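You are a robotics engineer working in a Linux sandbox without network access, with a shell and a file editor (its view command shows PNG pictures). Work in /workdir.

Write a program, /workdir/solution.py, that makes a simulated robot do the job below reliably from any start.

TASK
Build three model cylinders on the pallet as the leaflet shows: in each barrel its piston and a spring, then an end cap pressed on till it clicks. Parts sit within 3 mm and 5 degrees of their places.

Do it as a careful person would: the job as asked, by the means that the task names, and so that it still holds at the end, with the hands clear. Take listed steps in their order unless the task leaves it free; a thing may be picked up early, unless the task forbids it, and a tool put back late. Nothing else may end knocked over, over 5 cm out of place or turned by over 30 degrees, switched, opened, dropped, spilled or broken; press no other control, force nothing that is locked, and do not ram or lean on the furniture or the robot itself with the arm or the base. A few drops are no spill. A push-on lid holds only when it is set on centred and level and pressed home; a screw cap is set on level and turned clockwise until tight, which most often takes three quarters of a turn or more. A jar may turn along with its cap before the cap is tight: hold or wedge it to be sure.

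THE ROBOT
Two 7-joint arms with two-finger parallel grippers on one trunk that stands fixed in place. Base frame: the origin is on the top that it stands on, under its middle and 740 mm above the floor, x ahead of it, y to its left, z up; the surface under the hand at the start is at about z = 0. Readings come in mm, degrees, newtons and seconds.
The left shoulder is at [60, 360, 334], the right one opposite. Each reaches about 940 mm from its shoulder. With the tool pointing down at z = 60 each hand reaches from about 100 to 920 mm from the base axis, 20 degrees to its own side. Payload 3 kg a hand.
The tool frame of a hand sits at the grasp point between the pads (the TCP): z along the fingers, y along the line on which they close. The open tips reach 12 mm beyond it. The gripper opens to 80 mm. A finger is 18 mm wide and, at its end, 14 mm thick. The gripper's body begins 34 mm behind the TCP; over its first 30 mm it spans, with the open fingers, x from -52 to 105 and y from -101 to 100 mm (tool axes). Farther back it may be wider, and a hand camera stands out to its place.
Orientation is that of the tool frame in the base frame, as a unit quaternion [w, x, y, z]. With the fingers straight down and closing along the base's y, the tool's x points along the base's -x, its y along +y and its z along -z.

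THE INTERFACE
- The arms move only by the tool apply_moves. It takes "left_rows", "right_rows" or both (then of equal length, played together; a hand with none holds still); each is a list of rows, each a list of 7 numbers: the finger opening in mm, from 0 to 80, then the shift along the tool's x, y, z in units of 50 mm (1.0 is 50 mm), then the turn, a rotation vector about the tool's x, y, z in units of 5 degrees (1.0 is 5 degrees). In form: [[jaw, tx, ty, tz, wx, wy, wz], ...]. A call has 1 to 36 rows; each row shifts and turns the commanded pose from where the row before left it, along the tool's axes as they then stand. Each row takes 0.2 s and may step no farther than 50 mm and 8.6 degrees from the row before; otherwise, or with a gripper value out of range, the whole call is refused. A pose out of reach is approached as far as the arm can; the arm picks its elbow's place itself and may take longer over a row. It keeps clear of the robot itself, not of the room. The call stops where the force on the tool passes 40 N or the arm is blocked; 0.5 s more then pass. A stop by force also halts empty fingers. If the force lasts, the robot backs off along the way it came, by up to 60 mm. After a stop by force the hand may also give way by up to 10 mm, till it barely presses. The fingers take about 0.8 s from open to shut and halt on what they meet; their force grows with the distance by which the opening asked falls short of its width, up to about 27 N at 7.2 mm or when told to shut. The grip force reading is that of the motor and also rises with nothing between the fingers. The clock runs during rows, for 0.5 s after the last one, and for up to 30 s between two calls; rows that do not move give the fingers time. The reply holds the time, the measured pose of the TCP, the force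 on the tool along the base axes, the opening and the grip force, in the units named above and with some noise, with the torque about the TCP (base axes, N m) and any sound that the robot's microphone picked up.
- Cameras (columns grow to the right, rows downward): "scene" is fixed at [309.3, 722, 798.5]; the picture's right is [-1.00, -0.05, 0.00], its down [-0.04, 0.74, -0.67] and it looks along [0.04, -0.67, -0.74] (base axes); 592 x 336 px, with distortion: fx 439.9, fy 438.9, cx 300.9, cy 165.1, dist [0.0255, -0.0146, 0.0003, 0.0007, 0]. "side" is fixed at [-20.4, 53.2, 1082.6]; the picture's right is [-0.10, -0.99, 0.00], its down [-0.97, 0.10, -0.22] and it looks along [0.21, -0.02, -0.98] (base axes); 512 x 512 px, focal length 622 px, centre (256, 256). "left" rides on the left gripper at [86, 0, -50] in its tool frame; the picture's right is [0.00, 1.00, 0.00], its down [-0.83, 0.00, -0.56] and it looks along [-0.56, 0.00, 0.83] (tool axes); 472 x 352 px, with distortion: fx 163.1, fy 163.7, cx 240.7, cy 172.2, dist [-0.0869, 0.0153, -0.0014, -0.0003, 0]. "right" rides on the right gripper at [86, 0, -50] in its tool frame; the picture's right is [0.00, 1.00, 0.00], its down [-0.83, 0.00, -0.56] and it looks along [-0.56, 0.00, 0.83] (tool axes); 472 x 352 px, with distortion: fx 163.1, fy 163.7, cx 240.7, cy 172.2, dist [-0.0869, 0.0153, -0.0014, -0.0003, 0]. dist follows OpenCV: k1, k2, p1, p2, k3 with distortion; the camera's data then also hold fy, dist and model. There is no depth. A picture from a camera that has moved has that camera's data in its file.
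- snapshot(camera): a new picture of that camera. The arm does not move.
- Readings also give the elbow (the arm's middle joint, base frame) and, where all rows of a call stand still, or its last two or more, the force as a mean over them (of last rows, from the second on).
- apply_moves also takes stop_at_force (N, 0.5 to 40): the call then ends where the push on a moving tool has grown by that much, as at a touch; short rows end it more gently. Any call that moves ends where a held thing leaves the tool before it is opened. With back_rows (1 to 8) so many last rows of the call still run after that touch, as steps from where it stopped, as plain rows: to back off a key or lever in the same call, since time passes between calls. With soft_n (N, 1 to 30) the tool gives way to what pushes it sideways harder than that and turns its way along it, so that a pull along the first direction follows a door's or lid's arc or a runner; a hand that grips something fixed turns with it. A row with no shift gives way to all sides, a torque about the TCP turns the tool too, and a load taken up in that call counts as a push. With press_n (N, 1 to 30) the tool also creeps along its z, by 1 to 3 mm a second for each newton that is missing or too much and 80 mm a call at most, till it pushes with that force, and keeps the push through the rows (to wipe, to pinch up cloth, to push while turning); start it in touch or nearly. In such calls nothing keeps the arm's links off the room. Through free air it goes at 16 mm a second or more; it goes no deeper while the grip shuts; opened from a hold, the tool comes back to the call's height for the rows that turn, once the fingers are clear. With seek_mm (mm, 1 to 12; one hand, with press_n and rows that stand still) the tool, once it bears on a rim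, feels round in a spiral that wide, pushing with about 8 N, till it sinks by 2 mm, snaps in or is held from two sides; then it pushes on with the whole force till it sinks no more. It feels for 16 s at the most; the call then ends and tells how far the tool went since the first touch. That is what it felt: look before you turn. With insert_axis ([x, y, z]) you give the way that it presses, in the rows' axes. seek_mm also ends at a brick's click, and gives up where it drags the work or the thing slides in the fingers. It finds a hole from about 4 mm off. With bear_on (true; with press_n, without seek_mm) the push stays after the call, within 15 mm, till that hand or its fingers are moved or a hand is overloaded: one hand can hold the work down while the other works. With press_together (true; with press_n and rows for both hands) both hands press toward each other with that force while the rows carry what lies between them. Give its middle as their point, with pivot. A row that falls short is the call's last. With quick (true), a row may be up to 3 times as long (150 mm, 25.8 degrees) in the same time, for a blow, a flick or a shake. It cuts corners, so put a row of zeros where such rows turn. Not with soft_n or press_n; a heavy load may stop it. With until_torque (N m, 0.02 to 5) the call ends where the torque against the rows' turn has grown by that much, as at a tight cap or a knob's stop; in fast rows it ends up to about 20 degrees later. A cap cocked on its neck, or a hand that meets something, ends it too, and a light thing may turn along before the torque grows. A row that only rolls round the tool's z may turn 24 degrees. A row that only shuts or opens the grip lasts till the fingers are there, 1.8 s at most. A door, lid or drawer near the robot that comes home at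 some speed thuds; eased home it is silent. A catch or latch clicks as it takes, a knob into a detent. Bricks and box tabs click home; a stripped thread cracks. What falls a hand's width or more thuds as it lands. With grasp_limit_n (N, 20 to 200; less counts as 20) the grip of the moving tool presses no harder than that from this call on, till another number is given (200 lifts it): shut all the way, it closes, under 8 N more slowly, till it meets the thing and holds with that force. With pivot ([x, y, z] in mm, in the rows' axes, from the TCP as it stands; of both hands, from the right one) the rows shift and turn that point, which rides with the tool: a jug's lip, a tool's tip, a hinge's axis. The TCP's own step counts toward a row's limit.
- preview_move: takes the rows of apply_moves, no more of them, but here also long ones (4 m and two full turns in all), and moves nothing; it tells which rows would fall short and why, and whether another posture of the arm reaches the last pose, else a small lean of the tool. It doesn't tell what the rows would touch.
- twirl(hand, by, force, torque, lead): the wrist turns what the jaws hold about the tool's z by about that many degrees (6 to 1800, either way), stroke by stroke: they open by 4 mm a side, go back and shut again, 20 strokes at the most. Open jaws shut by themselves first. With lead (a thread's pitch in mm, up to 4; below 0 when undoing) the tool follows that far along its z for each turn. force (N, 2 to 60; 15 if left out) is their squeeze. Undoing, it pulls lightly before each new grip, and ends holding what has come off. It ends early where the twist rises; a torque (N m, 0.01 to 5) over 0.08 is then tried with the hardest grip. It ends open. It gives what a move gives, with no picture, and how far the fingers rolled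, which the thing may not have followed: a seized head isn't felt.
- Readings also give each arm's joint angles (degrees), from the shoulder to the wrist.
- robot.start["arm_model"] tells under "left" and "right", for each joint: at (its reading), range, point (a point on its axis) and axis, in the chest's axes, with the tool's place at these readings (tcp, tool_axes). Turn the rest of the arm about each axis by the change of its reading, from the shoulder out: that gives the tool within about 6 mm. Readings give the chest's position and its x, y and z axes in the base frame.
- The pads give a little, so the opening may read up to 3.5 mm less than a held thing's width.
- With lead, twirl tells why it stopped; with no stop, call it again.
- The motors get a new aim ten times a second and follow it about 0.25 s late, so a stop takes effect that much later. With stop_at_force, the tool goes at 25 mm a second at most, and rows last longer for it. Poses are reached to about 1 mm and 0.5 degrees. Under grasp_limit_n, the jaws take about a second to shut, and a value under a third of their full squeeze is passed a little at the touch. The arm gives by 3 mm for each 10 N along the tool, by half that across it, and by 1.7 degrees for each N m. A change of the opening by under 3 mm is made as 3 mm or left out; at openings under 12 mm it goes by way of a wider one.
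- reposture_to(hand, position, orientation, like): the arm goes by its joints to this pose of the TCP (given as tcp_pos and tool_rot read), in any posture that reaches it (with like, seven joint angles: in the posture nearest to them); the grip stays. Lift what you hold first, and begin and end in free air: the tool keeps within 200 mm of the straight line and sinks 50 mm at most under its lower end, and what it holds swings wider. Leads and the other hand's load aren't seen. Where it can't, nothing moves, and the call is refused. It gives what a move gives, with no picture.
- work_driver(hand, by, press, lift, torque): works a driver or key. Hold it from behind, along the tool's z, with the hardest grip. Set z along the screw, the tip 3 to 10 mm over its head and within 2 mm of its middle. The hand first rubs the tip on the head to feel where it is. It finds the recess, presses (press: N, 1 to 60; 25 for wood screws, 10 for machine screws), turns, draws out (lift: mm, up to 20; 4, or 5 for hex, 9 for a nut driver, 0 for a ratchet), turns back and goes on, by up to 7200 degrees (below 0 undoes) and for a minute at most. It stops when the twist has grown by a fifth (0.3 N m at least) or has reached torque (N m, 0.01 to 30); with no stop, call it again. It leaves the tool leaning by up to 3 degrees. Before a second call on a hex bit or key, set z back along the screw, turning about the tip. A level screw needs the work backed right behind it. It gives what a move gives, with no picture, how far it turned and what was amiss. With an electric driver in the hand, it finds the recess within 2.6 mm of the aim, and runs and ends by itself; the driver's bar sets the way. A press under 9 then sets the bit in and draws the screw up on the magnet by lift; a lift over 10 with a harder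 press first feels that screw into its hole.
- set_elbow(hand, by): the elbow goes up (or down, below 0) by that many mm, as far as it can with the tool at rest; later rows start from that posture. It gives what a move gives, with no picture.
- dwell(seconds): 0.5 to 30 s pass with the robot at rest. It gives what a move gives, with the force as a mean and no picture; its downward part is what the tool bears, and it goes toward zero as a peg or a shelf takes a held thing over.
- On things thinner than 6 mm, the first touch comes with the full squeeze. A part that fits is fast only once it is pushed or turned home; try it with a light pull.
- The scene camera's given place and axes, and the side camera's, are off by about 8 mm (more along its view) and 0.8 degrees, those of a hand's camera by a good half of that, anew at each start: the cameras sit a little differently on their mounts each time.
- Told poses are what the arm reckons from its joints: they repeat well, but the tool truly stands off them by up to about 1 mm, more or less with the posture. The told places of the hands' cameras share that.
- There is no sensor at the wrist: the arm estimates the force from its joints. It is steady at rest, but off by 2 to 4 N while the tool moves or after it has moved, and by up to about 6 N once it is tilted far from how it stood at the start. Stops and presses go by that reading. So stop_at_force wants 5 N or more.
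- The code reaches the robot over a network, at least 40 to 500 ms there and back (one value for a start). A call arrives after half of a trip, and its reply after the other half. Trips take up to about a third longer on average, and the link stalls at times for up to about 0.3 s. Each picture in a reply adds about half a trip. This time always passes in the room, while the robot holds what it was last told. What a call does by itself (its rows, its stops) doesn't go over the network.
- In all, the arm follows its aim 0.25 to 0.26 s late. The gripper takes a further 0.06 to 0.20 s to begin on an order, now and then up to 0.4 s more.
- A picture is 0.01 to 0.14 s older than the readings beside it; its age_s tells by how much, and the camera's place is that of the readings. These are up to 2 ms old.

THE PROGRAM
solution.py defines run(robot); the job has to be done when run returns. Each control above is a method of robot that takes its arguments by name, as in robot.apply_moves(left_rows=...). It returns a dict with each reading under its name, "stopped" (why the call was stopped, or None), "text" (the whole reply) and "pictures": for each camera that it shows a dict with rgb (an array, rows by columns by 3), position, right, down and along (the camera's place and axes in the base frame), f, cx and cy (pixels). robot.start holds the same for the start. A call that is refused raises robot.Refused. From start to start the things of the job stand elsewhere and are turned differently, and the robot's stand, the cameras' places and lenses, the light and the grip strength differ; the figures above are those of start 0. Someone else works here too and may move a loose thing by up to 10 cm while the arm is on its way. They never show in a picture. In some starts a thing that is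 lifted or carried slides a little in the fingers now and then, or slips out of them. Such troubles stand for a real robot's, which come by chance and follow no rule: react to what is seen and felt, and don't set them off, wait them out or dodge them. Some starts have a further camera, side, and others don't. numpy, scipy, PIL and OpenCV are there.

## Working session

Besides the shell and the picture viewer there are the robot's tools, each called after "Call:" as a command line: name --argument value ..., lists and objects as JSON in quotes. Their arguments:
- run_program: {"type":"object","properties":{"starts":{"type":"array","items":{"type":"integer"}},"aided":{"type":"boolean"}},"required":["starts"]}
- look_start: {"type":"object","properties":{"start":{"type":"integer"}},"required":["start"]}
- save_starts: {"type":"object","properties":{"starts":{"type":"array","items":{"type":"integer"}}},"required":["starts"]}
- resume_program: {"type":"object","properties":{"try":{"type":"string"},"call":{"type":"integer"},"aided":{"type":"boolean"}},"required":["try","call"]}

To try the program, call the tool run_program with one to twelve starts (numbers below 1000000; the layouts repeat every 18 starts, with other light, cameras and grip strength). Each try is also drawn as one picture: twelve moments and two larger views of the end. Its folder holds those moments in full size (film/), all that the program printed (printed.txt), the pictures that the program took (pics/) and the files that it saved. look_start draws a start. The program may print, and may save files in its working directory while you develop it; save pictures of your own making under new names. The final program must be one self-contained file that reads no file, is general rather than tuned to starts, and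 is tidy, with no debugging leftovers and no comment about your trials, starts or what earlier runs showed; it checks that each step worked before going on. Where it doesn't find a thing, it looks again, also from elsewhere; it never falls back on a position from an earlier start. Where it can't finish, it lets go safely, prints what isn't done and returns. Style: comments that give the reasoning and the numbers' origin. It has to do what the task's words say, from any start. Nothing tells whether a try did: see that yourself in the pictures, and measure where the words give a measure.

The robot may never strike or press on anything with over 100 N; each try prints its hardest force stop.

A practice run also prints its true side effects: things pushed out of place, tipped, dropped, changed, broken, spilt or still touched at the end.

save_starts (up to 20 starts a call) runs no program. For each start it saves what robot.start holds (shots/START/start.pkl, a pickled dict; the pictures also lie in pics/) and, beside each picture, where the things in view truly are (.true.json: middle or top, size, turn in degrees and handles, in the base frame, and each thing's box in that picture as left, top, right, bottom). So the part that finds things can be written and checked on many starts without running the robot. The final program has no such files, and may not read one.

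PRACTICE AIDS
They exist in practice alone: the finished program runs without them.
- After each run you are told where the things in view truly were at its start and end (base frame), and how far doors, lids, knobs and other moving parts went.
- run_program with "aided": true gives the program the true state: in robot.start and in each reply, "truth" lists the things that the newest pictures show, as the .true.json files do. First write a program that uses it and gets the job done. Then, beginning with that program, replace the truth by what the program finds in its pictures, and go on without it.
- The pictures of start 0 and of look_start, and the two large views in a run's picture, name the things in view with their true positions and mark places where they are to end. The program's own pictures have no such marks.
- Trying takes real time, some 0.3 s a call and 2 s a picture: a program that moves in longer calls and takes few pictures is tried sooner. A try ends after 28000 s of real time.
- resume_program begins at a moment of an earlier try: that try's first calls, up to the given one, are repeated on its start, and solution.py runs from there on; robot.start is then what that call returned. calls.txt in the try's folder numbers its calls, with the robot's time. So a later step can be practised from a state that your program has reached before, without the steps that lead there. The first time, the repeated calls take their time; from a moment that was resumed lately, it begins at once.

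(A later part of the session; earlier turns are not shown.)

Call:
run_program --starts '[72,73,74,75,76,77,78,79,80]'

```text
start 72: the program ran to its end; ended at 791 s after 645 calls; force stops 0; side effects: none; picture: runs/028_start72/film.png
truly, at the start (base frame, mm): red cylinder barrel middle [352.0, 194.0, 16.0], turned -28.0 degrees; brass rod piston middle [152.0, 79.0, 22.0], turned -88.0 degrees; return spring middle [456.0, -8.0, 9.0], turned -105.0 degrees; black cylinder barrel middle [287.0, -225.0, 16.0], turned 101.0 degrees; nylon rod piston middle [233.0, -152.0, 22.0], turned 80.0 degrees; return spring middle [273.0, 263.0, 9.0], turned 6.0 degrees; silver cylinder barrel middle [130.0, -97.0, 16.0], turned 4.0 degrees; brass rod piston middle [147.0, -180.0, 22.0], turned 136.0 degrees; return spring middle [415.0, -90.0, 9.0], turned -43.0 degrees; cylinder end cap middle [423.0, 274.0, 6.0], turned -162.0 degrees; cylinder end cap middle [352.0, 331.0, 6.0], turned 85.0 degrees; cylinder end cap middle [411.0, -269.0, 6.0], turned -165.0 degrees; leaflet middle [593.0, 108.0, 133.0], turned -93.0 degrees; build pallet middle [290.0, 30.0, 30.0], turned -90.0 degrees
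truly, at the end (base frame, mm): red cylinder barrel middle [261.0, 83.0, 63.0], turned -23.0 degrees; brass rod piston middle [319.0, -24.0, 73.0], turned 81.0 degrees; return spring middle [318.0, -24.0, 68.0], turned -64.0 degrees; black cylinder barrel middle [260.0, -23.0, 63.0], turned 105.0 degrees; nylon rod piston middle [260.0, -24.0, 73.0], turned 88.0 degrees; return spring middle [260.0, -25.0, 68.0], turned 3.0 degrees; silver cylinder barrel middle [319.0, -24.0, 63.0], turned 24.0 degrees; brass rod piston middle [261.0, 83.0, 73.0], turned 150.0 degrees; return spring middle [261.0, 82.0, 68.0], turned -8.0 degrees; cylinder end cap middle [260.0, -23.0, 83.0], turned 165.0 degrees; cylinder end cap middle [319.0, -24.0, 83.0], turned 66.0 degrees; cylinder end cap middle [261.0, 83.0, 83.0], turned -129.0 degrees

start 73: the program ran to its end; ended at 1120 s after 849 calls; force stops 0; side effects: none; picture: runs/028_start73/film.png
truly, at the start (base frame, mm): red cylinder barrel middle [267.0, 322.0, 16.0], turned 79.0 degrees; brass rod piston middle [140.0, 212.0, 22.0], turned 147.0 degrees; return spring middle [373.0, 343.0, 9.0], turned -103.0 degrees; black cylinder barrel middle [90.0, -179.0, 16.0], turned -128.0 degrees; nylon rod piston middle [163.0, -48.0, 22.0], turned -31.0 degrees; return spring middle [276.0, 505.0, 9.0], turned -55.0 degrees; silver cylinder barrel middle [148.0, -111.0, 16.0], turned 3.0 degrees; brass rod piston middle [342.0, -117.0, 22.0], turned 173.0 degrees; return spring middle [172.0, -269.0, 9.0], turned -148.0 degrees; cylinder end cap middle [377.0, 153.0, 6.0], turned 65.0 degrees; cylinder end cap middle [295.0, 438.0, 6.0], turned -4.0 degrees; cylinder end cap middle [104.0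, -48.0, 6.0], turned 171.0 degrees; leaflet middle [560.0, 45.0, 133.0], turned -92.0 degrees
truly, at the end (base frame, mm): red cylinder barrel middle [211.0, 133.0, 63.0], turned 73.0 degrees; brass rod piston middle [269.0, 27.0, 73.0], turned 101.0 degrees; return spring middle [210.0, 132.0, 68.0], turned -111.0 degrees; black cylinder barrel middle [211.0, 27.0, 63.0], turned -114.0 degrees; nylon rod piston middle [211.0, 27.0, 73.0], turned -96.0 degrees; return spring middle [212.0, 27.0, 68.0], turned -112.0 degrees; silver cylinder barrel middle [269.0, 27.0, 63.0], turned 48.0 degrees; brass rod piston middle [211.0, 133.0, 73.0], turned -175.0 degrees; return spring middle [51.0, -21.0, 9.0], turned -104.0 degrees; cylinder end cap middle [211.0, 133.0, 83.0], turned 60.0 degrees; cylinder end cap middle [211.0, 27.0, 83.0], turned 80.0 degrees; cylinder end cap middle [104.0, -48.0, 6.0], turned 171.0 degrees
truly, parts that move: brown spares box inner wall turns from 90 (shut) to 0 (open) degrees: -0 at the start, -0 to -0 on the way, -0 at the end; brown spares box wall top turns from 90 (shut) to 0 (open) degrees: -0 at the start, -0 to -0 on the way, -0 at the end
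Giving up on the spring for the silver barrel: it is not to be found, or lies where no hand fits.
Not done: the cylinder with the silver barrel, from its spring on.

start 74: the program ran to its end; ended at 998 s after 911 calls; force stops 0; side effects: none; picture: runs/028_start74/film.png
truly, at the start (base frame, mm): red cylinder barrel middle [423.0, 101.0, 16.0], turned 68.0 degrees; brass rod piston middle [365.0, 263.0, 22.0], turned 39.0 degrees; return spring middle [286.0, 177.0, 9.0], turned 81.0 degrees; black cylinder barrel middle [321.0, -223.0, 16.0], turned -10.0 degrees; nylon rod piston middle [143.0, -246.0, 22.0], turned -101.0 degrees; return spring middle [234.0, 295.0, 9.0], turned -6.0 degrees; silver cylinder barrel middle [254.0, -251.0, 16.0], turned 66.0 degrees; brass rod piston middle [381.0, -122.0, 22.0], turned -153.0 degrees; return spring middle [468.0, -186.0, 9.0], turned -54.0 degrees; cylinder end cap middle [140.0, 196.0, 6.0], turned 149.0 degrees; cylinder end cap middle [174.0, 377.0, 6.0], turned 77.0 degrees; cylinder end cap middle [271.0, -126.0, 6.0], turned -140.0 degrees; leaflet middle [602.0, 85.0, 133.0], turned -102.0 degrees; build pallet middle [290.0, 30.0, 30.0], turned -90.0 degrees
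truly, at the end (base frame, mm): red cylinder barrel middle [261.0, 83.0, 63.0], turned 84.0 degrees; brass rod piston middle [262.0, 83.0, 73.0], turned 44.0 degrees; return spring middle [319.0, -24.0, 68.0], turned -148.0 degrees; black cylinder barrel middle [261.0, -23.0, 63.0], turned -26.0 degrees; nylon rod piston middle [261.0, -23.0, 73.0], turned -95.0 degrees; return spring middle [260.0, -23.0, 68.0], turned 21.0 degrees; silver cylinder barrel middle [319.0, -23.0, 63.0], turned 71.0 degrees; brass rod piston middle [320.0, -24.0, 73.0], turned -145.0 degrees; return spring middle [261.0, 83.0, 68.0], turned -38.0 degrees; cylinder end cap middle [261.0, 83.0, 83.0], turned 115.0 degrees; cylinder end cap middle [319.0, -23.0, 83.0], turned 75.0 degrees; cylinder end cap middle [261.0, -23.0, 83.0], turned -139.0 degrees

start 75: the program ran to its end; ended at 857 s after 715 calls; force stops 0; side effects: none; picture: runs/028_start75/film.png
truly, at the start (base frame, mm): red cylinder barrel middle [303.0, 184.0, 16.0], turned 4.0 degrees; brass rod piston middle [417.0, -13.0, 22.0], turned -179.0 degrees; return spring middle [303.0, 312.0, 9.0], turned -119.0 degrees; black cylinder barrel middle [395.0, -84.0, 16.0], turned 126.0 degrees; nylon rod piston middle [94.0, 50.0, 22.0], turned 42.0 degrees; return spring middle [295.0, 264.0, 9.0], turned 49.0 degrees; silver cylinder barrel middle [269.0, -202.0, 16.0], turned 134.0 degrees; brass rod piston middle [300.0, -139.0, 22.0], turned -51.0 degrees; return spring middle [500.0, -227.0, 9.0], turned -124.0 degrees; cylinder end cap middle [422.0, 204.0, 6.0], turned -79.0 degrees; cylinder end cap middle [463.0, 352.0, 6.0], turned -74.0 degrees; cylinder end cap middle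 [362.0, -274.0, 6.0], turned -72.0 degrees; leaflet middle [598.0, 93.0, 133.0], turned -85.0 degrees; build pallet middle [290.0, 30.0, 30.0], turned -90.0 degrees
truly, at the end (base frame, mm): red cylinder barrel middle [261.0, 83.0, 63.0], turned -11.0 degrees; brass rod piston middle [261.0, 83.0, 73.0], turned 166.0 degrees; return spring middle [319.0, -22.0, 68.0], turned -137.0 degrees; black cylinder barrel middle [261.0, -23.0, 63.0], turned 171.0 degrees; nylon rod piston middle [261.0, -23.0, 73.0], turned 118.0 degrees; return spring middle [262.0, -23.0, 68.0], turned 29.0 degrees; silver cylinder barrel middle [319.0, -23.0, 63.0], turned -179.0 degrees; brass rod piston middle [319.0, -23.0, 73.0], turned -45.0 degrees; return spring middle [261.0, 84.0, 68.0], turned -88.0 degrees; cylinder end cap middle [261.0, 83.0, 83.0], turned -105.0 degrees; cylinder end cap middle [261.0, -23.0, 83.0], turned -96.0 degrees; cylinder end cap middle [319.0, -23.0, 83.0], turned -48.0 degrees

start 76: the program ran to its end; ended at 781 s after 683 calls; force stops 0; side effects: none; picture: runs/028_start76/film.png
truly, at the start (base frame, mm): red cylinder barrel middle [268.0, 186.0, 16.0], turned -2.0 degrees; brass rod piston middle [414.0, 223.0, 22.0], turned -113.0 degrees; return spring middle [211.0, 151.0, 9.0], turned -17.0 degrees; black cylinder barrel middle [365.0, -239.0, 16.0], turned 98.0 degrees; nylon rod piston middle [198.0, -257.0, 22.0], turned -67.0 degrees; return spring middle [208.0, 318.0, 9.0], turned -68.0 degrees; silver cylinder barrel middle [436.0, -274.0, 16.0], turned 70.0 degrees; brass rod piston middle [313.0, -190.0, 22.0], turned 6.0 degrees; return spring middle [369.0, -146.0, 9.0], turned 89.0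 degrees; cylinder end cap middle [404.0, 111.0, 6.0], turned 25.0 degrees; cylinder end cap middle [249.0, 478.0, 6.0], turned -117.0 degrees; cylinder end cap middle [412.0, -34.0, 6.0], turned -112.0 degrees; leaflet middle [573.0, 51.0, 133.0], turned -92.0 degrees
truly, at the end (base frame, mm): red cylinder barrel middle [261.0, 83.0, 63.0], turned -26.0 degrees; brass rod piston middle [261.0, 83.0, 73.0], turned -148.0 degrees; return spring middle [261.0, -23.0, 68.0], turned 71.0 degrees; black cylinder barrel middle [262.0, -23.0, 63.0], turned 95.0 degrees; nylon rod piston middle [262.0, -23.0, 73.0], turned -11.0 degrees; return spring middle [320.0, -24.0, 68.0], turned 170.0 degrees; silver cylinder barrel middle [320.0, -23.0, 63.0], turned 90.0 degrees; brass rod piston middle [320.0, -23.0, 73.0], turned 11.0 degrees; return spring middle [261.0, 83.0, 68.0], turned 84.0 degrees; cylinder end cap middle [261.0, 83.0, 83.0], turned 120.0 degrees; cylinder end cap middle [262.0, -23.0, 83.0], turned -166.0 degrees; cylinder end cap middle [320.0, -23.0, 83.0], turned -91.0 degrees

start 77: the program ran to its end; ended at 914 s after 753 calls; force stops 0; side effects: none; picture: runs/028_start77/film.png
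truly, at the start (base frame, mm): red cylinder barrel middle [170.0, 167.0, 16.0], turned 34.0 degrees; brass rod piston middle [77.0, 58.0, 22.0], turned -12.0 degrees; return spring middle [344.0, 178.0, 9.0], turned -25.0 degrees; black cylinder barrel middle [464.0, -262.0, 16.0], turned 6.0 degrees; nylon rod piston middle [393.0, -82.0, 22.0], turned -118.0 degrees; return spring middle [282.0, 252.0, 9.0], turned -138.0 degrees; silver cylinder barrel middle [168.0, -111.0, 16.0], turned 5.0 degrees; brass rod piston middle [209.0, -223.0, 22.0], turned -125.0 degrees; return spring middle [161.0, -203.0, 9.0], turned 69.0 degrees; cylinder end cap middle [201.0, 289.0, 6.0], turned 160.0 degrees; cylinder end cap middle [405.0, 382.0, 6.0], turned 69.0 degrees; cylinder end cap middle [375.0, -178.0, 6.0], turned -120.0 degrees; leaflet middle [550.0, 11.0, 133.0], turned -90.0 degrees
truly, at the end (base frame, mm): red cylinder barrel middle [261.0, 83.0, 63.0], turned -1.0 degrees; brass rod piston middle [320.0, -23.0, 73.0], turned 44.0 degrees; return spring middle [320.0, -23.0, 68.0], turned 11.0 degrees; black cylinder barrel middle [261.0, -23.0, 63.0], turned 10.0 degrees; nylon rod piston middle [261.0, -24.0, 73.0], turned -163.0 degrees; return spring middle [261.0, 83.0, 68.0], turned -143.0 degrees; silver cylinder barrel middle [320.0, -23.0, 63.0], turned 40.0 degrees; brass rod piston middle [261.0, 83.0, 73.0], turned -100.0 degrees; return spring middle [262.0, -24.0, 68.0], turned 112.0 degrees; cylinder end cap middle [320.0, -23.0, 83.0], turned 42.0 degrees; cylinder end cap middle [261.0, -23.0, 83.0], turned 50.0 degrees; cylinder end cap middle [261.0, 83.0, 83.0], turned -136.0 degrees

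start 78: the program ran to its end; ended at 917 s after 619 calls; force stops 1, the hardest at 46 N; side effects: none; picture: runs/028_start78/film.png
truly, at the start (base frame, mm): red cylinder barrel middle [92.0, 159.0, 16.0], turned -40.0 degrees; brass rod piston middle [349.0, 236.0, 22.0], turned 142.0 degrees; return spring middle [362.0, 92.0, 9.0], turned -61.0 degrees; black cylinder barrel middle [129.0, -106.0, 16.0], turned 43.0 degrees; nylon rod piston middle [316.0, -152.0, 22.0], turned 12.0 degrees; return spring middle [289.0, 296.0, 9.0], turned -51.0 degrees; silver cylinder barrel middle [346.0, 1.0, 16.0], turned -149.0 degrees; brass rod piston middle [40.0, -166.0, 22.0], turned -153.0 degrees; return spring middle [235.0, -206.0, 9.0], turned 165.0 degrees; cylinder end cap middle [352.0, 156.0, 6.0], turned 23.0 degrees; cylinder end cap middle [405.0, 322.0, 6.0], turned 25.0 degrees; cylinder end cap middle [354.0, -245.0, 6.0], turned 70.0 degrees; leaflet middle [542.0, 34.0, 133.0], turned -82.0 degrees; build pallet middle [240.0, -20.0, 30.0], turned -90.0 degrees
truly, at the end (base frame, mm): red cylinder barrel middle [211.0, 32.0, 63.0], turned -107.0 degrees; brass rod piston middle [210.0, 32.0, 73.0], turned 146.0 degrees; return spring middle [362.0, 92.0, 9.0], turned -61.0 degrees; black cylinder barrel middle [210.0, -74.0, 63.0], turned -174.0 degrees; nylon rod piston middle [210.0, -74.0, 73.0], turned -13.0 degrees; return spring middle [210.0, 31.0, 68.0], turned -57.0 degrees; silver cylinder barrel middle [268.0, -74.0, 63.0], turned 166.0 degrees; brass rod piston middle [21.0, -78.0, 22.0], turned -165.0 degrees; return spring middle [209.0, -74.0, 68.0], turned 169.0 degrees; cylinder end cap middle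 [352.0, 156.0, 6.0], turned 23.0 degrees; cylinder end cap middle [210.0, -74.0, 83.0], turned 4.0 degrees; cylinder end cap middle [211.0, 32.0, 83.0], turned 63.0 degrees
Giving up on the brass piston for the silver barrel: it is not to be found, or lies where no hand fits.
Not done: the cylinder with the silver barrel, from its brass piston on.

start 79: the program ran to its end; ended at 698 s after 575 calls; force stops 0; side effects: none; picture: runs/028_start79/film.png
truly, at the start (base frame, mm): red cylinder barrel middle [409.0, 240.0, 16.0], turned 136.0 degrees; brass rod piston middle [262.0, 223.0, 22.0], turned -61.0 degrees; return spring middle [326.0, 181.0, 9.0], turned 93.0 degrees; black cylinder barrel middle [249.0, -335.0, 16.0], turned 57.0 degrees; nylon rod piston middle [254.0, -264.0, 22.0], turned 115.0 degrees; return spring middle [330.0, 319.0, 9.0], turned 10.0 degrees; silver cylinder barrel middle [186.0, -45.0, 16.0], turned 91.0 degrees; brass rod piston middle [196.0, -112.0, 22.0], turned -116.0 degrees; return spring middle [288.0, -167.0, 9.0], turned -169.0 degrees; cylinder end cap middle [216.0, 297.0, 6.0], turned 137.0 degrees; cylinder end cap middle [211.0, 371.0, 6.0], turned -70.0 degrees; cylinder end cap middle [399.0, -290.0, 6.0], turned -29.0 degrees; leaflet middle [606.0, -29.0, 133.0], turned -75.0 degrees; build pallet middle [290.0, 30.0, 30.0], turned -90.0 degrees
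truly, at the end (base frame, mm): red cylinder barrel middle [261.0, 83.0, 63.0], turned 101.0 degrees; brass rod piston middle [320.0, -23.0, 73.0], turned -80.0 degrees; return spring middle [321.0, -23.0, 68.0], turned 114.0 degrees; black cylinder barrel middle [262.0, -23.0, 63.0], turned 52.0 degrees; nylon rod piston middle [262.0, -23.0, 73.0], turned 121.0 degrees; return spring middle [262.0, 83.0, 68.0], turned 5.0 degrees; silver cylinder barrel middle [319.0, -23.0, 63.0], turned 25.0 degrees; brass rod piston middle [262.0, 83.0, 73.0], turned -75.0 degrees; return spring middle [263.0, -22.0, 68.0], turned -175.0 degrees; cylinder end cap middle [262.0, -23.0, 83.0], turned 36.0 degrees; cylinder end cap middle [319.0, -23.0, 83.0], turned 154.0 degrees; cylinder end cap middle [261.0, 83.0, 83.0], turned -33.0 degrees

start 80: the program ran to its end; ended at 793 s after 551 calls; force stops 0; side effects: none; picture: runs/028_start80/film.png
truly, at the start (base frame, mm): red cylinder barrel middle [346.0, 238.0, 16.0], turned 64.0 degrees; brass rod piston middle [231.0, 182.0, 22.0], turned -11.0 degrees; return spring middle [283.0, 290.0, 9.0], turned 75.0 degrees; black cylinder barrel middle [169.0, -110.0, 16.0], turned 80.0 degrees; nylon rod piston middle [400.0, -63.0, 22.0], turned 19.0 degrees; return spring middle [419.0, 319.0, 9.0], turned -178.0 degrees; silver cylinder barrel middle [284.0, -323.0, 16.0], turned -93.0 degrees; brass rod piston middle [299.0, -239.0, 22.0], turned -139.0 degrees; return spring middle [294.0, -152.0, 9.0], turned -34.0 degrees; cylinder end cap middle [223.0, 270.0, 6.0], turned -73.0 degrees; cylinder end cap middle [307.0, 428.0, 6.0], turned -150.0 degrees; cylinder end cap middle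 [358.0, -345.0, 6.0], turned -132.0 degrees; leaflet middle [593.0, -20.0, 133.0], turned -105.0 degrees; build pallet middle [290.0, 30.0, 30.0], turned -90.0 degrees
truly, at the end (base frame, mm): red cylinder barrel middle [260.0, 83.0, 63.0], turned 61.0 degrees; brass rod piston middle [320.0, -22.0, 73.0], turned -42.0 degrees; return spring middle [260.0, 82.0, 68.0], turned 69.0 degrees; black cylinder barrel middle [261.0, -23.0, 63.0], turned 114.0 degrees; nylon rod piston middle [262.0, -23.0, 73.0], turned 43.0 degrees; return spring middle [262.0, -22.0, 68.0], turned 136.0 degrees; silver cylinder barrel middle [320.0, -22.0, 63.0], turned -88.0 degrees; brass rod piston middle [261.0, 83.0, 73.0], turned -118.0 degrees; return spring middle [319.0, -22.0, 68.0], turned -3.0 degrees; cylinder end cap middle [261.0, -23.0, 83.0], turned -154.0 degrees; cylinder end cap middle [320.0, -22.0, 83.0], turned 174.0 degrees; cylinder end cap middle [260.0, 83.0, 83.0], turned -116.0 degrees
```

```bash
cd /workdir && ls runs/028_start73 runs/028_start78 && ls runs/028_start73/pics | wc -l && ls runs/028_start73/film && cat runs/028_start78/printed.txt && head -5 runs/028_start78/calls.txt && md5sum solution.py dev/final_candidate_1.py
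```

```text
runs/028_start73:
calls.txt
film
film.png
pics
printed.txt
solution.py

runs/028_start78:
calls.txt
film
film.png
pics
printed.txt
solution.py
394
00_0s.png
01_37s.png
02_77s.png
03_117s.png
04_191s.png
05_268s.png
06_337s.png
07_461s.png
08_662s.png
09_835s.png
10_976s.png
11_1120s.png
Giving up on the brass piston for the silver barrel: it is not to be found, or lies where no hand fits.
Not done: the cylinder with the silver barrel, from its brass piston on.
1 1.2 s apply_moves
2 2.4 s apply_moves
3 2.4 s preview_move
4 5.4 s apply_moves
5 7.8 s apply_moves
e5cff9554dcf6c5f3edb029475231cb2  solution.py
e5cff9554dcf6c5f3edb029475231cb2  dev/final_candidate_1.py
```

View /workdir/runs/028_start73/film.png

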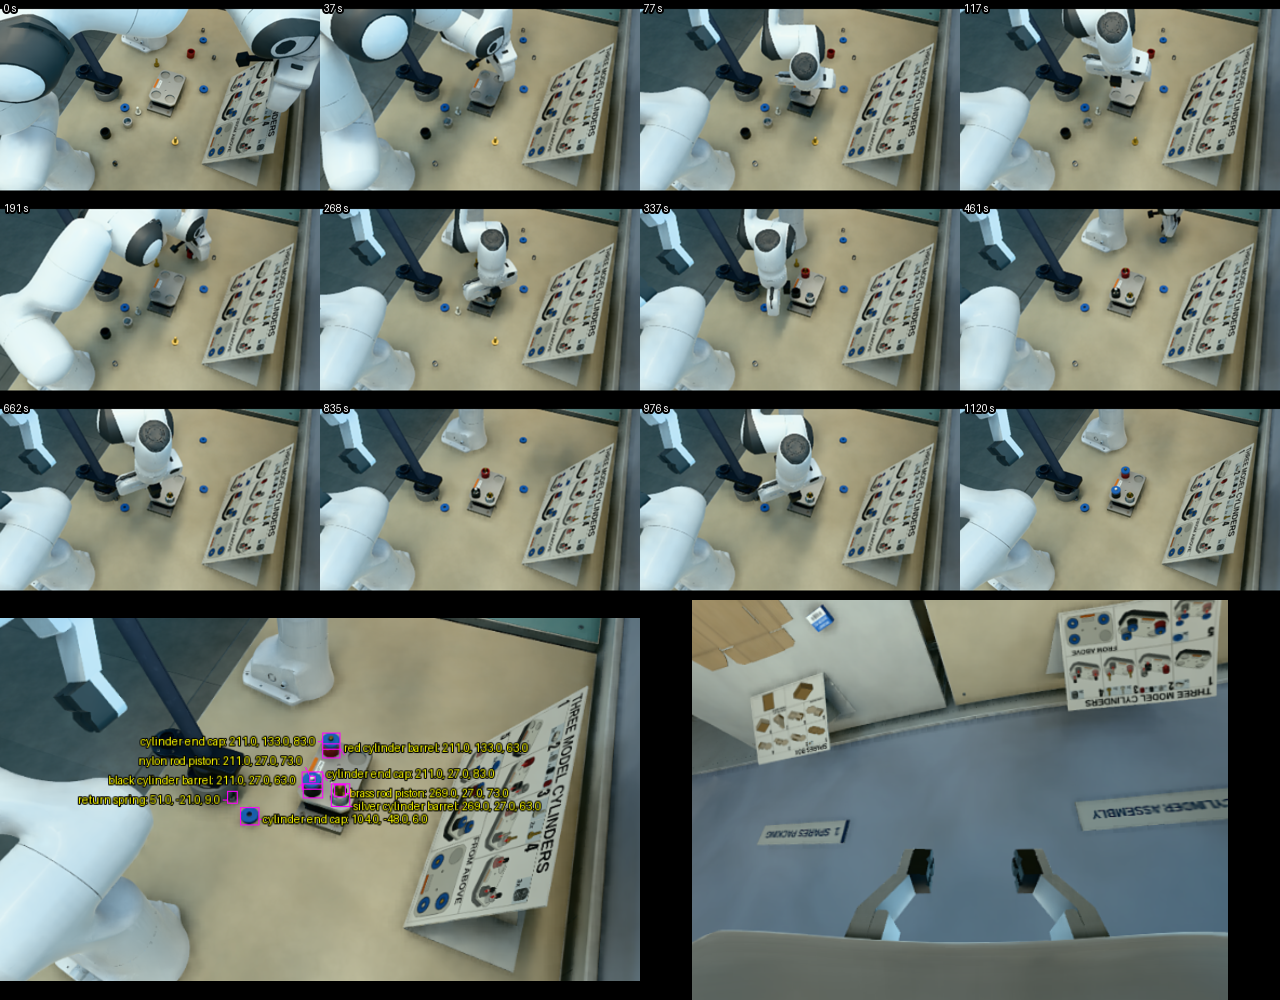

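View /workdir/runs/028_start78/film.png

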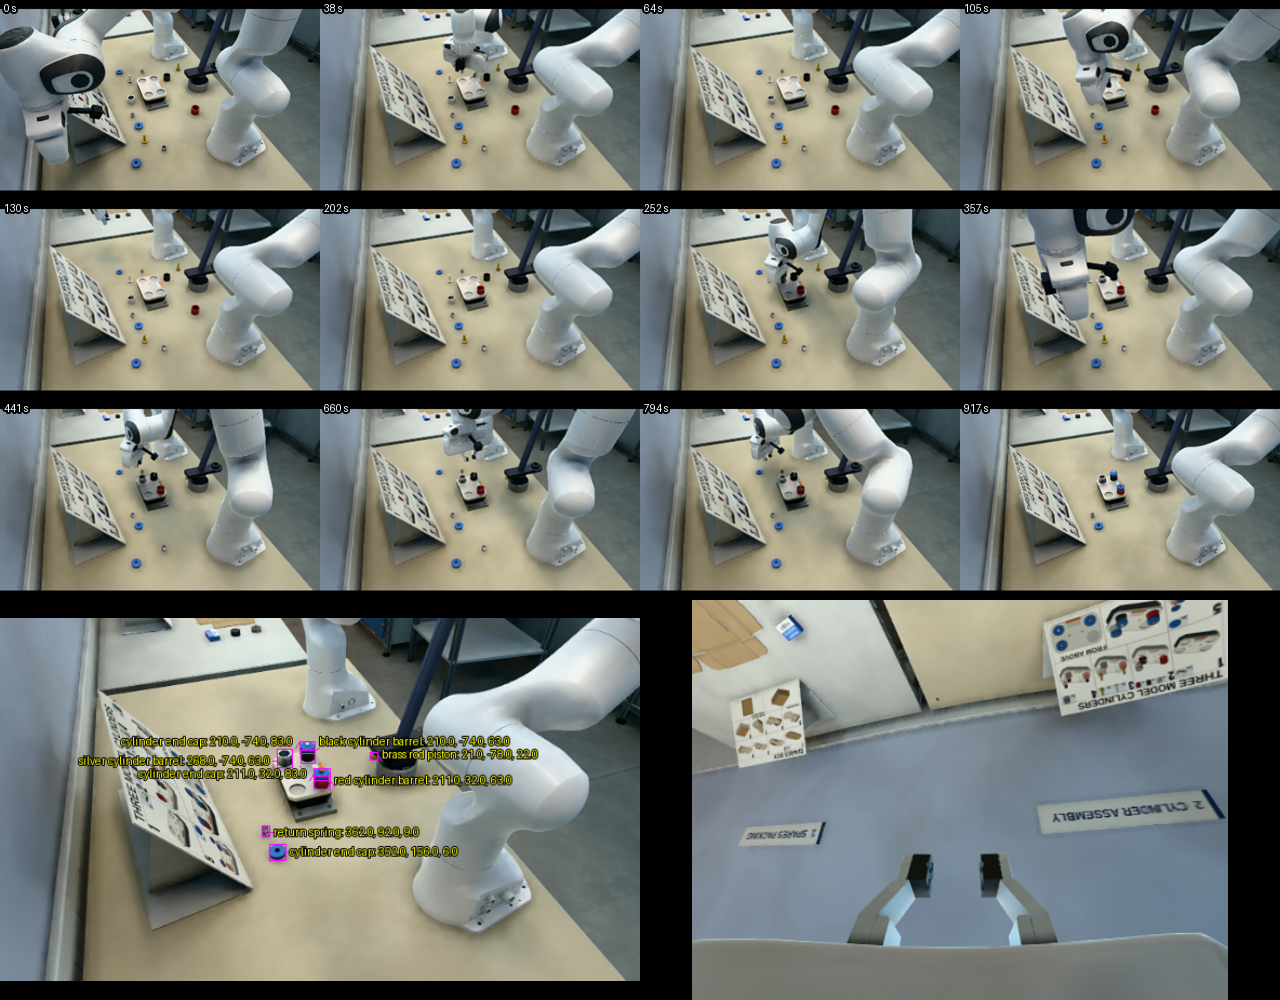

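```bash
cd /workdir && awk '{printf "%s:%s:%s ", $1,$2,substr($4,1,5)} NR%12==0{print ""}' runs/028_start73/calls.txt | sed -n 30,72p; ls runs/028_start73/pics | grep png | tr '\n' ' ' | fold -w 200
```

```text
349:419.3:snaps 350:419.5:previ 351:420.9:apply 352:421.0:snaps 353:422.4:apply 354:423.8:apply 355:427.0:apply 356:428.0:apply 357:429.4:apply 358:429.5:previ 359:430.7:apply 360:430.8:snaps 
361:433.1:previ 362:438.1:apply 363:440.5:apply 364:442.8:apply 365:443.0:previ 366:443.1:previ 367:443.3:previ 368:443.4:previ 369:443.6:previ 370:443.7:previ 371:443.9:previ 372:444.0:previ 
373:444.2:previ 374:444.3:previ 375:444.5:previ 376:444.6:previ 377:444.8:previ 378:444.9:previ 379:445.1:previ 380:453.7:previ 381:453.8:previ 382:457.0:apply 383:457.1:snaps 384:457.3:previ 
385:458.7:apply 386:458.8:snaps 387:461.1:apply 388:461.2:snaps 389:462.7:apply 390:463.9:apply 391:464.1:previ 392:464.3:previ 393:469.2:apply 394:469.4:snaps 395:469.6:previ 396:470.8:apply 
397:470.9:snaps 398:474.7:apply 399:475.9:apply 400:477.3:apply 401:477.4:previ 402:478.4:apply 403:478.5:snaps 404:480.0:previ 405:480.2:previ 406:480.3:previ 407:480.4:previ 408:480.5:previ 
409:480.7:previ 410:481.8:previ 411:485.8:apply 412:485.9:snaps 413:486.1:previ 414:487.3:apply 415:487.4:snaps 416:489.7:apply 417:490.9:apply 418:492.1:apply 419:492.4:previ 420:492.5:previ 
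421:495.5:apply 422:496.3:apply 423:496.4:previ 424:501.0:apply 425:501.1:previ 426:504.1:apply 427:504.2:snaps 428:504.4:previ 429:505.7:apply 430:505.8:snaps 431:506.0:previ 432:509.0:apply 
433:509.1:snaps 434:509.3:previ 435:513.1:apply 436:513.2:snaps 437:513.4:previ 438:515.5:apply 439:515.6:snaps 440:515.8:previ 441:518.8:apply 442:518.9:snaps 443:519.1:previ 444:522.1:apply 
445:522.2:snaps 446:522.4:previ 447:525.4:apply 448:525.5:snaps 449:525.7:previ 450:529.5:apply 451:531.7:apply 452:534.0:apply 453:534.2:previ 454:537.2:apply 455:537.2:snaps 456:538.2:set_e 
457:538.3:previ 458:539.6:apply 459:539.7:snaps 460:539.9:previ 461:542.8:apply 462:542.9:snaps 463:544.4:set_e 464:544.5:previ 465:548.3:apply 466:548.4:snaps 467:548.6:previ 468:550.8:apply 
469:550.9:snaps 470:551.0:previ 471:554.0:apply 472:554.1:snaps 473:554.3:previ 474:557.3:apply 475:557.4:snaps 476:557.6:previ 477:560.6:apply 478:560.7:snaps 479:580.5:previ 480:585.9:apply 
481:586.0:snaps 482:586.2:previ 483:589.1:apply 484:589.2:snaps 485:589.4:previ 486:593.2:apply 487:593.3:snaps 488:593.5:previ 489:594.9:apply 490:595.0:snaps 491:595.2:previ 492:598.2:apply 
493:598.3:snaps 494:598.5:previ 495:602.3:apply 496:602.3:snaps 497:602.5:previ 498:605.5:apply 499:605.6:snaps 500:605.8:previ 501:610.5:apply 502:612.8:apply 503:615.2:apply 504:615.3:previ 
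505:618.3:apply 506:618.4:snaps 507:618.6:previ 508:621.6:apply 509:621.7:snaps 510:621.9:previ 511:625.7:apply 512:625.8:snaps 513:626.1:previ 514:627.5:apply 515:627.6:snaps 516:627.8:previ 
517:630.8:apply 518:630.8:snaps 519:631.0:previ 520:634.8:apply 521:634.9:snaps 522:635.1:previ 523:638.0:apply 524:638.1:snaps 525:662.2:previ 526:662.4:previ 527:664.6:apply 528:664.7:snaps 
529:664.9:previ 530:665.6:apply 531:665.7:snaps 532:666.7:apply 533:666.9:previ 534:671.1:apply 535:671.2:previ 536:674.2:apply 537:674.3:snaps 538:674.5:previ 539:675.6:apply 540:675.8:snaps 
541:675.9:previ 542:678.9:apply 543:679.0:snaps 544:679.2:previ 545:683.0:apply 546:683.1:snaps 547:683.2:previ 548:685.5:apply 549:685.5:snaps 550:685.7:previ 551:688.7:apply 552:688.8:snaps 
553:689.0:previ 554:692.0:apply 555:692.0:snaps 556:692.2:previ 557:695.2:apply 558:695.3:snaps 559:695.5:previ 560:699.3:apply 561:701.9:apply 562:704.1:apply 563:704.2:previ 564:707.2:apply 
565:707.3:snaps 566:707.5:previ 567:708.6:apply 568:708.7:snaps 569:708.9:previ 570:711.9:apply 571:712.0:snaps 572:712.2:previ 573:716.0:apply 574:716.1:snaps 575:716.2:previ 576:718.4:apply 
577:718.5:snaps 578:718.7:previ 579:721.7:apply 580:721.8:snaps 581:722.0:previ 582:725.0:apply 583:725.0:snaps 584:725.2:previ 585:728.2:apply 586:728.3:snaps 587:748.9:previ 588:754.3:apply 
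589:754.4:snaps 590:754.6:previ 591:757.6:apply 592:757.7:snaps 593:757.9:previ 594:761.7:apply 595:761.8:snaps 596:761.9:previ 597:763.3:apply 598:763.4:snaps 599:763.6:previ 600:766.6:apply 
601:766.6:snaps 602:766.8:previ 603:770.6:apply 604:770.7:snaps 605:770.9:previ 606:773.9:apply 607:774.0:snaps 608:774.2:previ 609:778.8:apply 610:781.2:apply 611:783.5:apply 612:783.7:previ 
613:786.6:apply 614:786.8:snaps 615:786.9:previ 616:789.9:apply 617:790.0:snaps 618:790.2:previ 619:794.0:apply 620:794.1:snaps 621:794.3:previ 622:795.8:apply 623:795.9:snaps 624:796.1:previ 
625:799.1:apply 626:799.1:snaps 627:799.3:previ 628:803.1:apply 629:803.2:snaps 630:803.4:previ 631:806.4:apply 632:806.5:snaps 633:830.0:apply 634:830.1:previ 635:834.7:apply 636:834.8:previ 
637:837.8:apply 638:837.9:snaps 639:838.1:previ 640:839.3:apply 641:839.3:snaps 642:839.5:previ 643:842.5:apply 644:842.6:snaps 645:842.7:previ 646:846.5:apply 647:846.6:snaps 648:846.9:previ 
649:849.0:apply 650:849.1:snaps 651:849.3:previ 652:852.3:apply 653:852.4:snaps 654:852.5:previ 655:855.5:apply 656:855.6:snaps 657:855.8:previ 658:858.8:apply 659:858.8:snaps 660:859.0:previ 
661:862.8:apply 662:865.2:apply 663:867.4:apply 664:867.5:previ 665:870.5:apply 666:870.6:snaps 667:870.7:previ 668:871.9:apply 669:872.0:snaps 670:872.1:previ 671:875.1:apply 672:875.2:snaps 
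673:875.4:previ 674:879.2:apply 675:879.3:snaps 676:879.5:previ 677:881.7:apply 678:881.8:snaps 679:881.9:previ 680:884.9:apply 681:885.0:snaps 682:885.2:previ 683:888.2:apply 684:888.3:snaps 
685:888.4:previ 686:891.4:apply 687:891.5:snaps 688:904.0:previ 689:909.4:apply 690:909.5:snaps 691:909.6:previ 692:912.6:apply 693:912.7:snaps 694:912.9:previ 695:916.8:apply 696:917.0:snaps 
697:917.1:previ 698:918.6:apply 699:918.7:snaps 700:918.9:previ 701:921.9:apply 702:922.0:snaps 703:922.1:previ 704:925.9:apply 705:926.0:snaps 706:926.2:previ 707:929.2:apply 708:929.3:snaps 
709:929.5:previ 710:934.1:apply 711:936.5:apply 712:938.9:apply 713:939.0:previ 714:942.0:apply 715:942.1:snaps 716:942.3:previ 717:945.3:apply 718:945.4:snaps 719:945.6:previ 720:949.4:apply 
721:949.5:snaps 722:949.9:previ 723:952.9:apply 724:953.0:snaps 725:953.1:previ 726:957.0:apply 727:957.1:snaps 728:957.3:previ 729:960.3:apply 730:960.4:snaps 731:976.1:previ 732:980.8:apply 
733:983.3:apply 734:985.9:apply 735:986.0:previ 736:986.5:previ 737:991.9:apply 738:991.9:snaps 739:992.1:previ 740:993.7:apply 741:993.8:snaps 742:995.7:apply 743:995.8:snaps 744:997.6:apply 
745:998.8:apply 746:999.0:previ 747:999.1:previ 748:1001.5:apply 749:1001.6:snaps 750:1001.8:previ 751:1003.2:apply 752:1003.3:snaps 753:1004.6:apply 754:1006.0:apply 755:1009.0:apply 756:1010.0:apply 
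757:1011.4:apply 758:1011.5:previ 759:1012.7:apply 760:1012.8:snaps 761:1013.1:previ 762:1013.2:previ 763:1014.0:apply 764:1014.1:snaps 765:1014.3:previ 766:1015.7:apply 767:1017.1:apply 768:1018.8:apply 
769:1020.6:apply 770:1022.2:apply 771:1023.2:apply 772:1024.4:apply 773:1024.5:previ 774:1025.7:apply 775:1025.8:snaps 776:1026.0:previ 777:1027.4:apply 778:1028.9:apply 779:1030.1:apply 780:1031.1:apply 
781:1032.3:apply 782:1032.3:previ 783:1033.5:apply 784:1033.6:snaps 785:1039.3:previ 786:1039.4:previ 787:1043.5:apply 788:1043.6:snaps 789:1043.8:previ 790:1045.1:apply 791:1045.2:snaps 792:1048.0:apply 
793:1049.8:apply 794:1051.1:apply 795:1051.3:previ 796:1053.0:set_e 797:1053.1:previ 798:1057.9:apply 799:1058.0:snaps 800:1059.0:set_e 801:1059.1:previ 802:1060.5:apply 803:1060.5:snaps 804:1061.9:apply 
805:1063.1:apply 806:1065.9:apply 807:1066.9:apply 808:1068.1:apply 809:1069.8:set_e 810:1069.9:previ 811:1071.3:apply 812:1071.4:snaps 813:1071.7:previ 814:1072.5:set_e 815:1072.7:previ 816:1077.3:apply 
817:1077.4:snaps 818:1079.1:set_e 819:1079.3:previ 820:1080.6:apply 821:1082.1:apply 822:1083.6:apply 823:1085.4:apply 824:1087.0:apply 825:1088.4:apply 826:1089.8:apply 827:1090.7:set_e 828:1090.8:previ 
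829:1092.0:apply 830:1092.0:snaps 831:1093.3:set_e 832:1093.5:previ 833:1094.8:apply 834:1096.1:apply 835:1097.5:apply 836:1099.0:apply 837:1100.7:apply 838:1101.8:apply 839:1102.8:apply 840:1104.2:apply 
841:1105.1:set_e 842:1105.2:previ 843:1106.4:apply 844:1106.5:snaps 845:1107.9:set_e 846:1108.0:previ 847:1112.6:apply 848:1117.8:repos 849:1120.2:apply 000_left.png 000_right.png 000_scene.png 000_side.png 009_left.png 013_left.png 017_left.png 025_right.png 029_right.png 032_right.png 036_right.png 039_right.png 043_right.png 046_right.png 050_right
.png 053_right.png 056_right.png 066_left.png 069_left.png 073_left.png 076_left.png 080_left.png 083_left.png 086_left.png 090_left.png 094_left.png 097_left.png 101_left.png 104_left.png 108_left.pn
g 111_left.png 115_left.png 123_right.png 127_right.png 130_right.png 134_right.png 137_right.png 140_right.png 144_right.png 147_right.png 152_right.png 155_right.png 157_right.png 164_right.png 167_
right.png 178_right.png 188_left.png 191_left.png 193_left.png 199_left.png 203_left.png 213_left.png 218_left.png 221_left.png 223_left.png 229_left.png 232_left.png 240_left.png 249_right.png 252_ri
ght.png 254_right.png 261_right.png 264_right.png 273_right.png 282_left.png 286_left.png 288_left.png 295_left.png 298_left.png 309_left.png 348_right.png 351_right.png 358_right.png 361_right.png 37
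1_right.png 375_right.png 378_right.png 380_right.png 387_right.png 390_right.png 398_right.png 422_left.png 425_left.png 427_left.png 434_left.png 437_left.png 443_left.png 453_left.png 456_left.png 
468_left.png 471_left.png 474_left.png 478_left.png 481_left.png 484_left.png 487_left.png 490_left.png 497_right.png 501_right.png 505_right.png 509_right.png 512_right.png 515_right.png 518_right.pn
g 521_right.png 525_right.png 528_right.png 531_right.png 534_right.png 537_right.png 540_right.png 543_right.png 551_left.png 554_left.png 557_left.png 560_left.png 563_left.png 566_left.png 569_left
.png 574_left.png 577_left.png 583_left.png 586_left.png 589_left.png 592_left.png 595_left.png 598_left.png 601_left.png 604_left.png 612_right.png 615_right.png 618_right.png 621_right.png 624_right
.png 627_right.png 630_right.png 633_right.png 637_right.png 640_right.png 643_right.png 646_right.png 649_right.png 652_right.png 655_right.png 662_left.png 666_left.png 669_left.png 672_left.png 675
_left.png 678_left.png 681_left.png 688_left.png 691_left.png 694_left.png 697_left.png 700_left.png 703_left.png 706_left.png 709_left.png 716_right.png 719_right.png 722_right.png 726_right.png 729_
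right.png 732_right.png 735_right.png 738_right.png 741_right.png 744_right.png 747_right.png 750_right.png 753_right.png 757_right.png 760_right.png 767_left.png 770_left.png 773_left.png 776_left.pn
g 779_left.png 782_left.png 791_right.png 794_right.png 796_right.png 802_right.png 805_right.png 813_right.png 817_right.png 828_right.png 838_right.png 842_right.png 845_right.png 853_right.png 857_
right.png 866_right.png 871_right.png 885_right.png 899_right.png 
```

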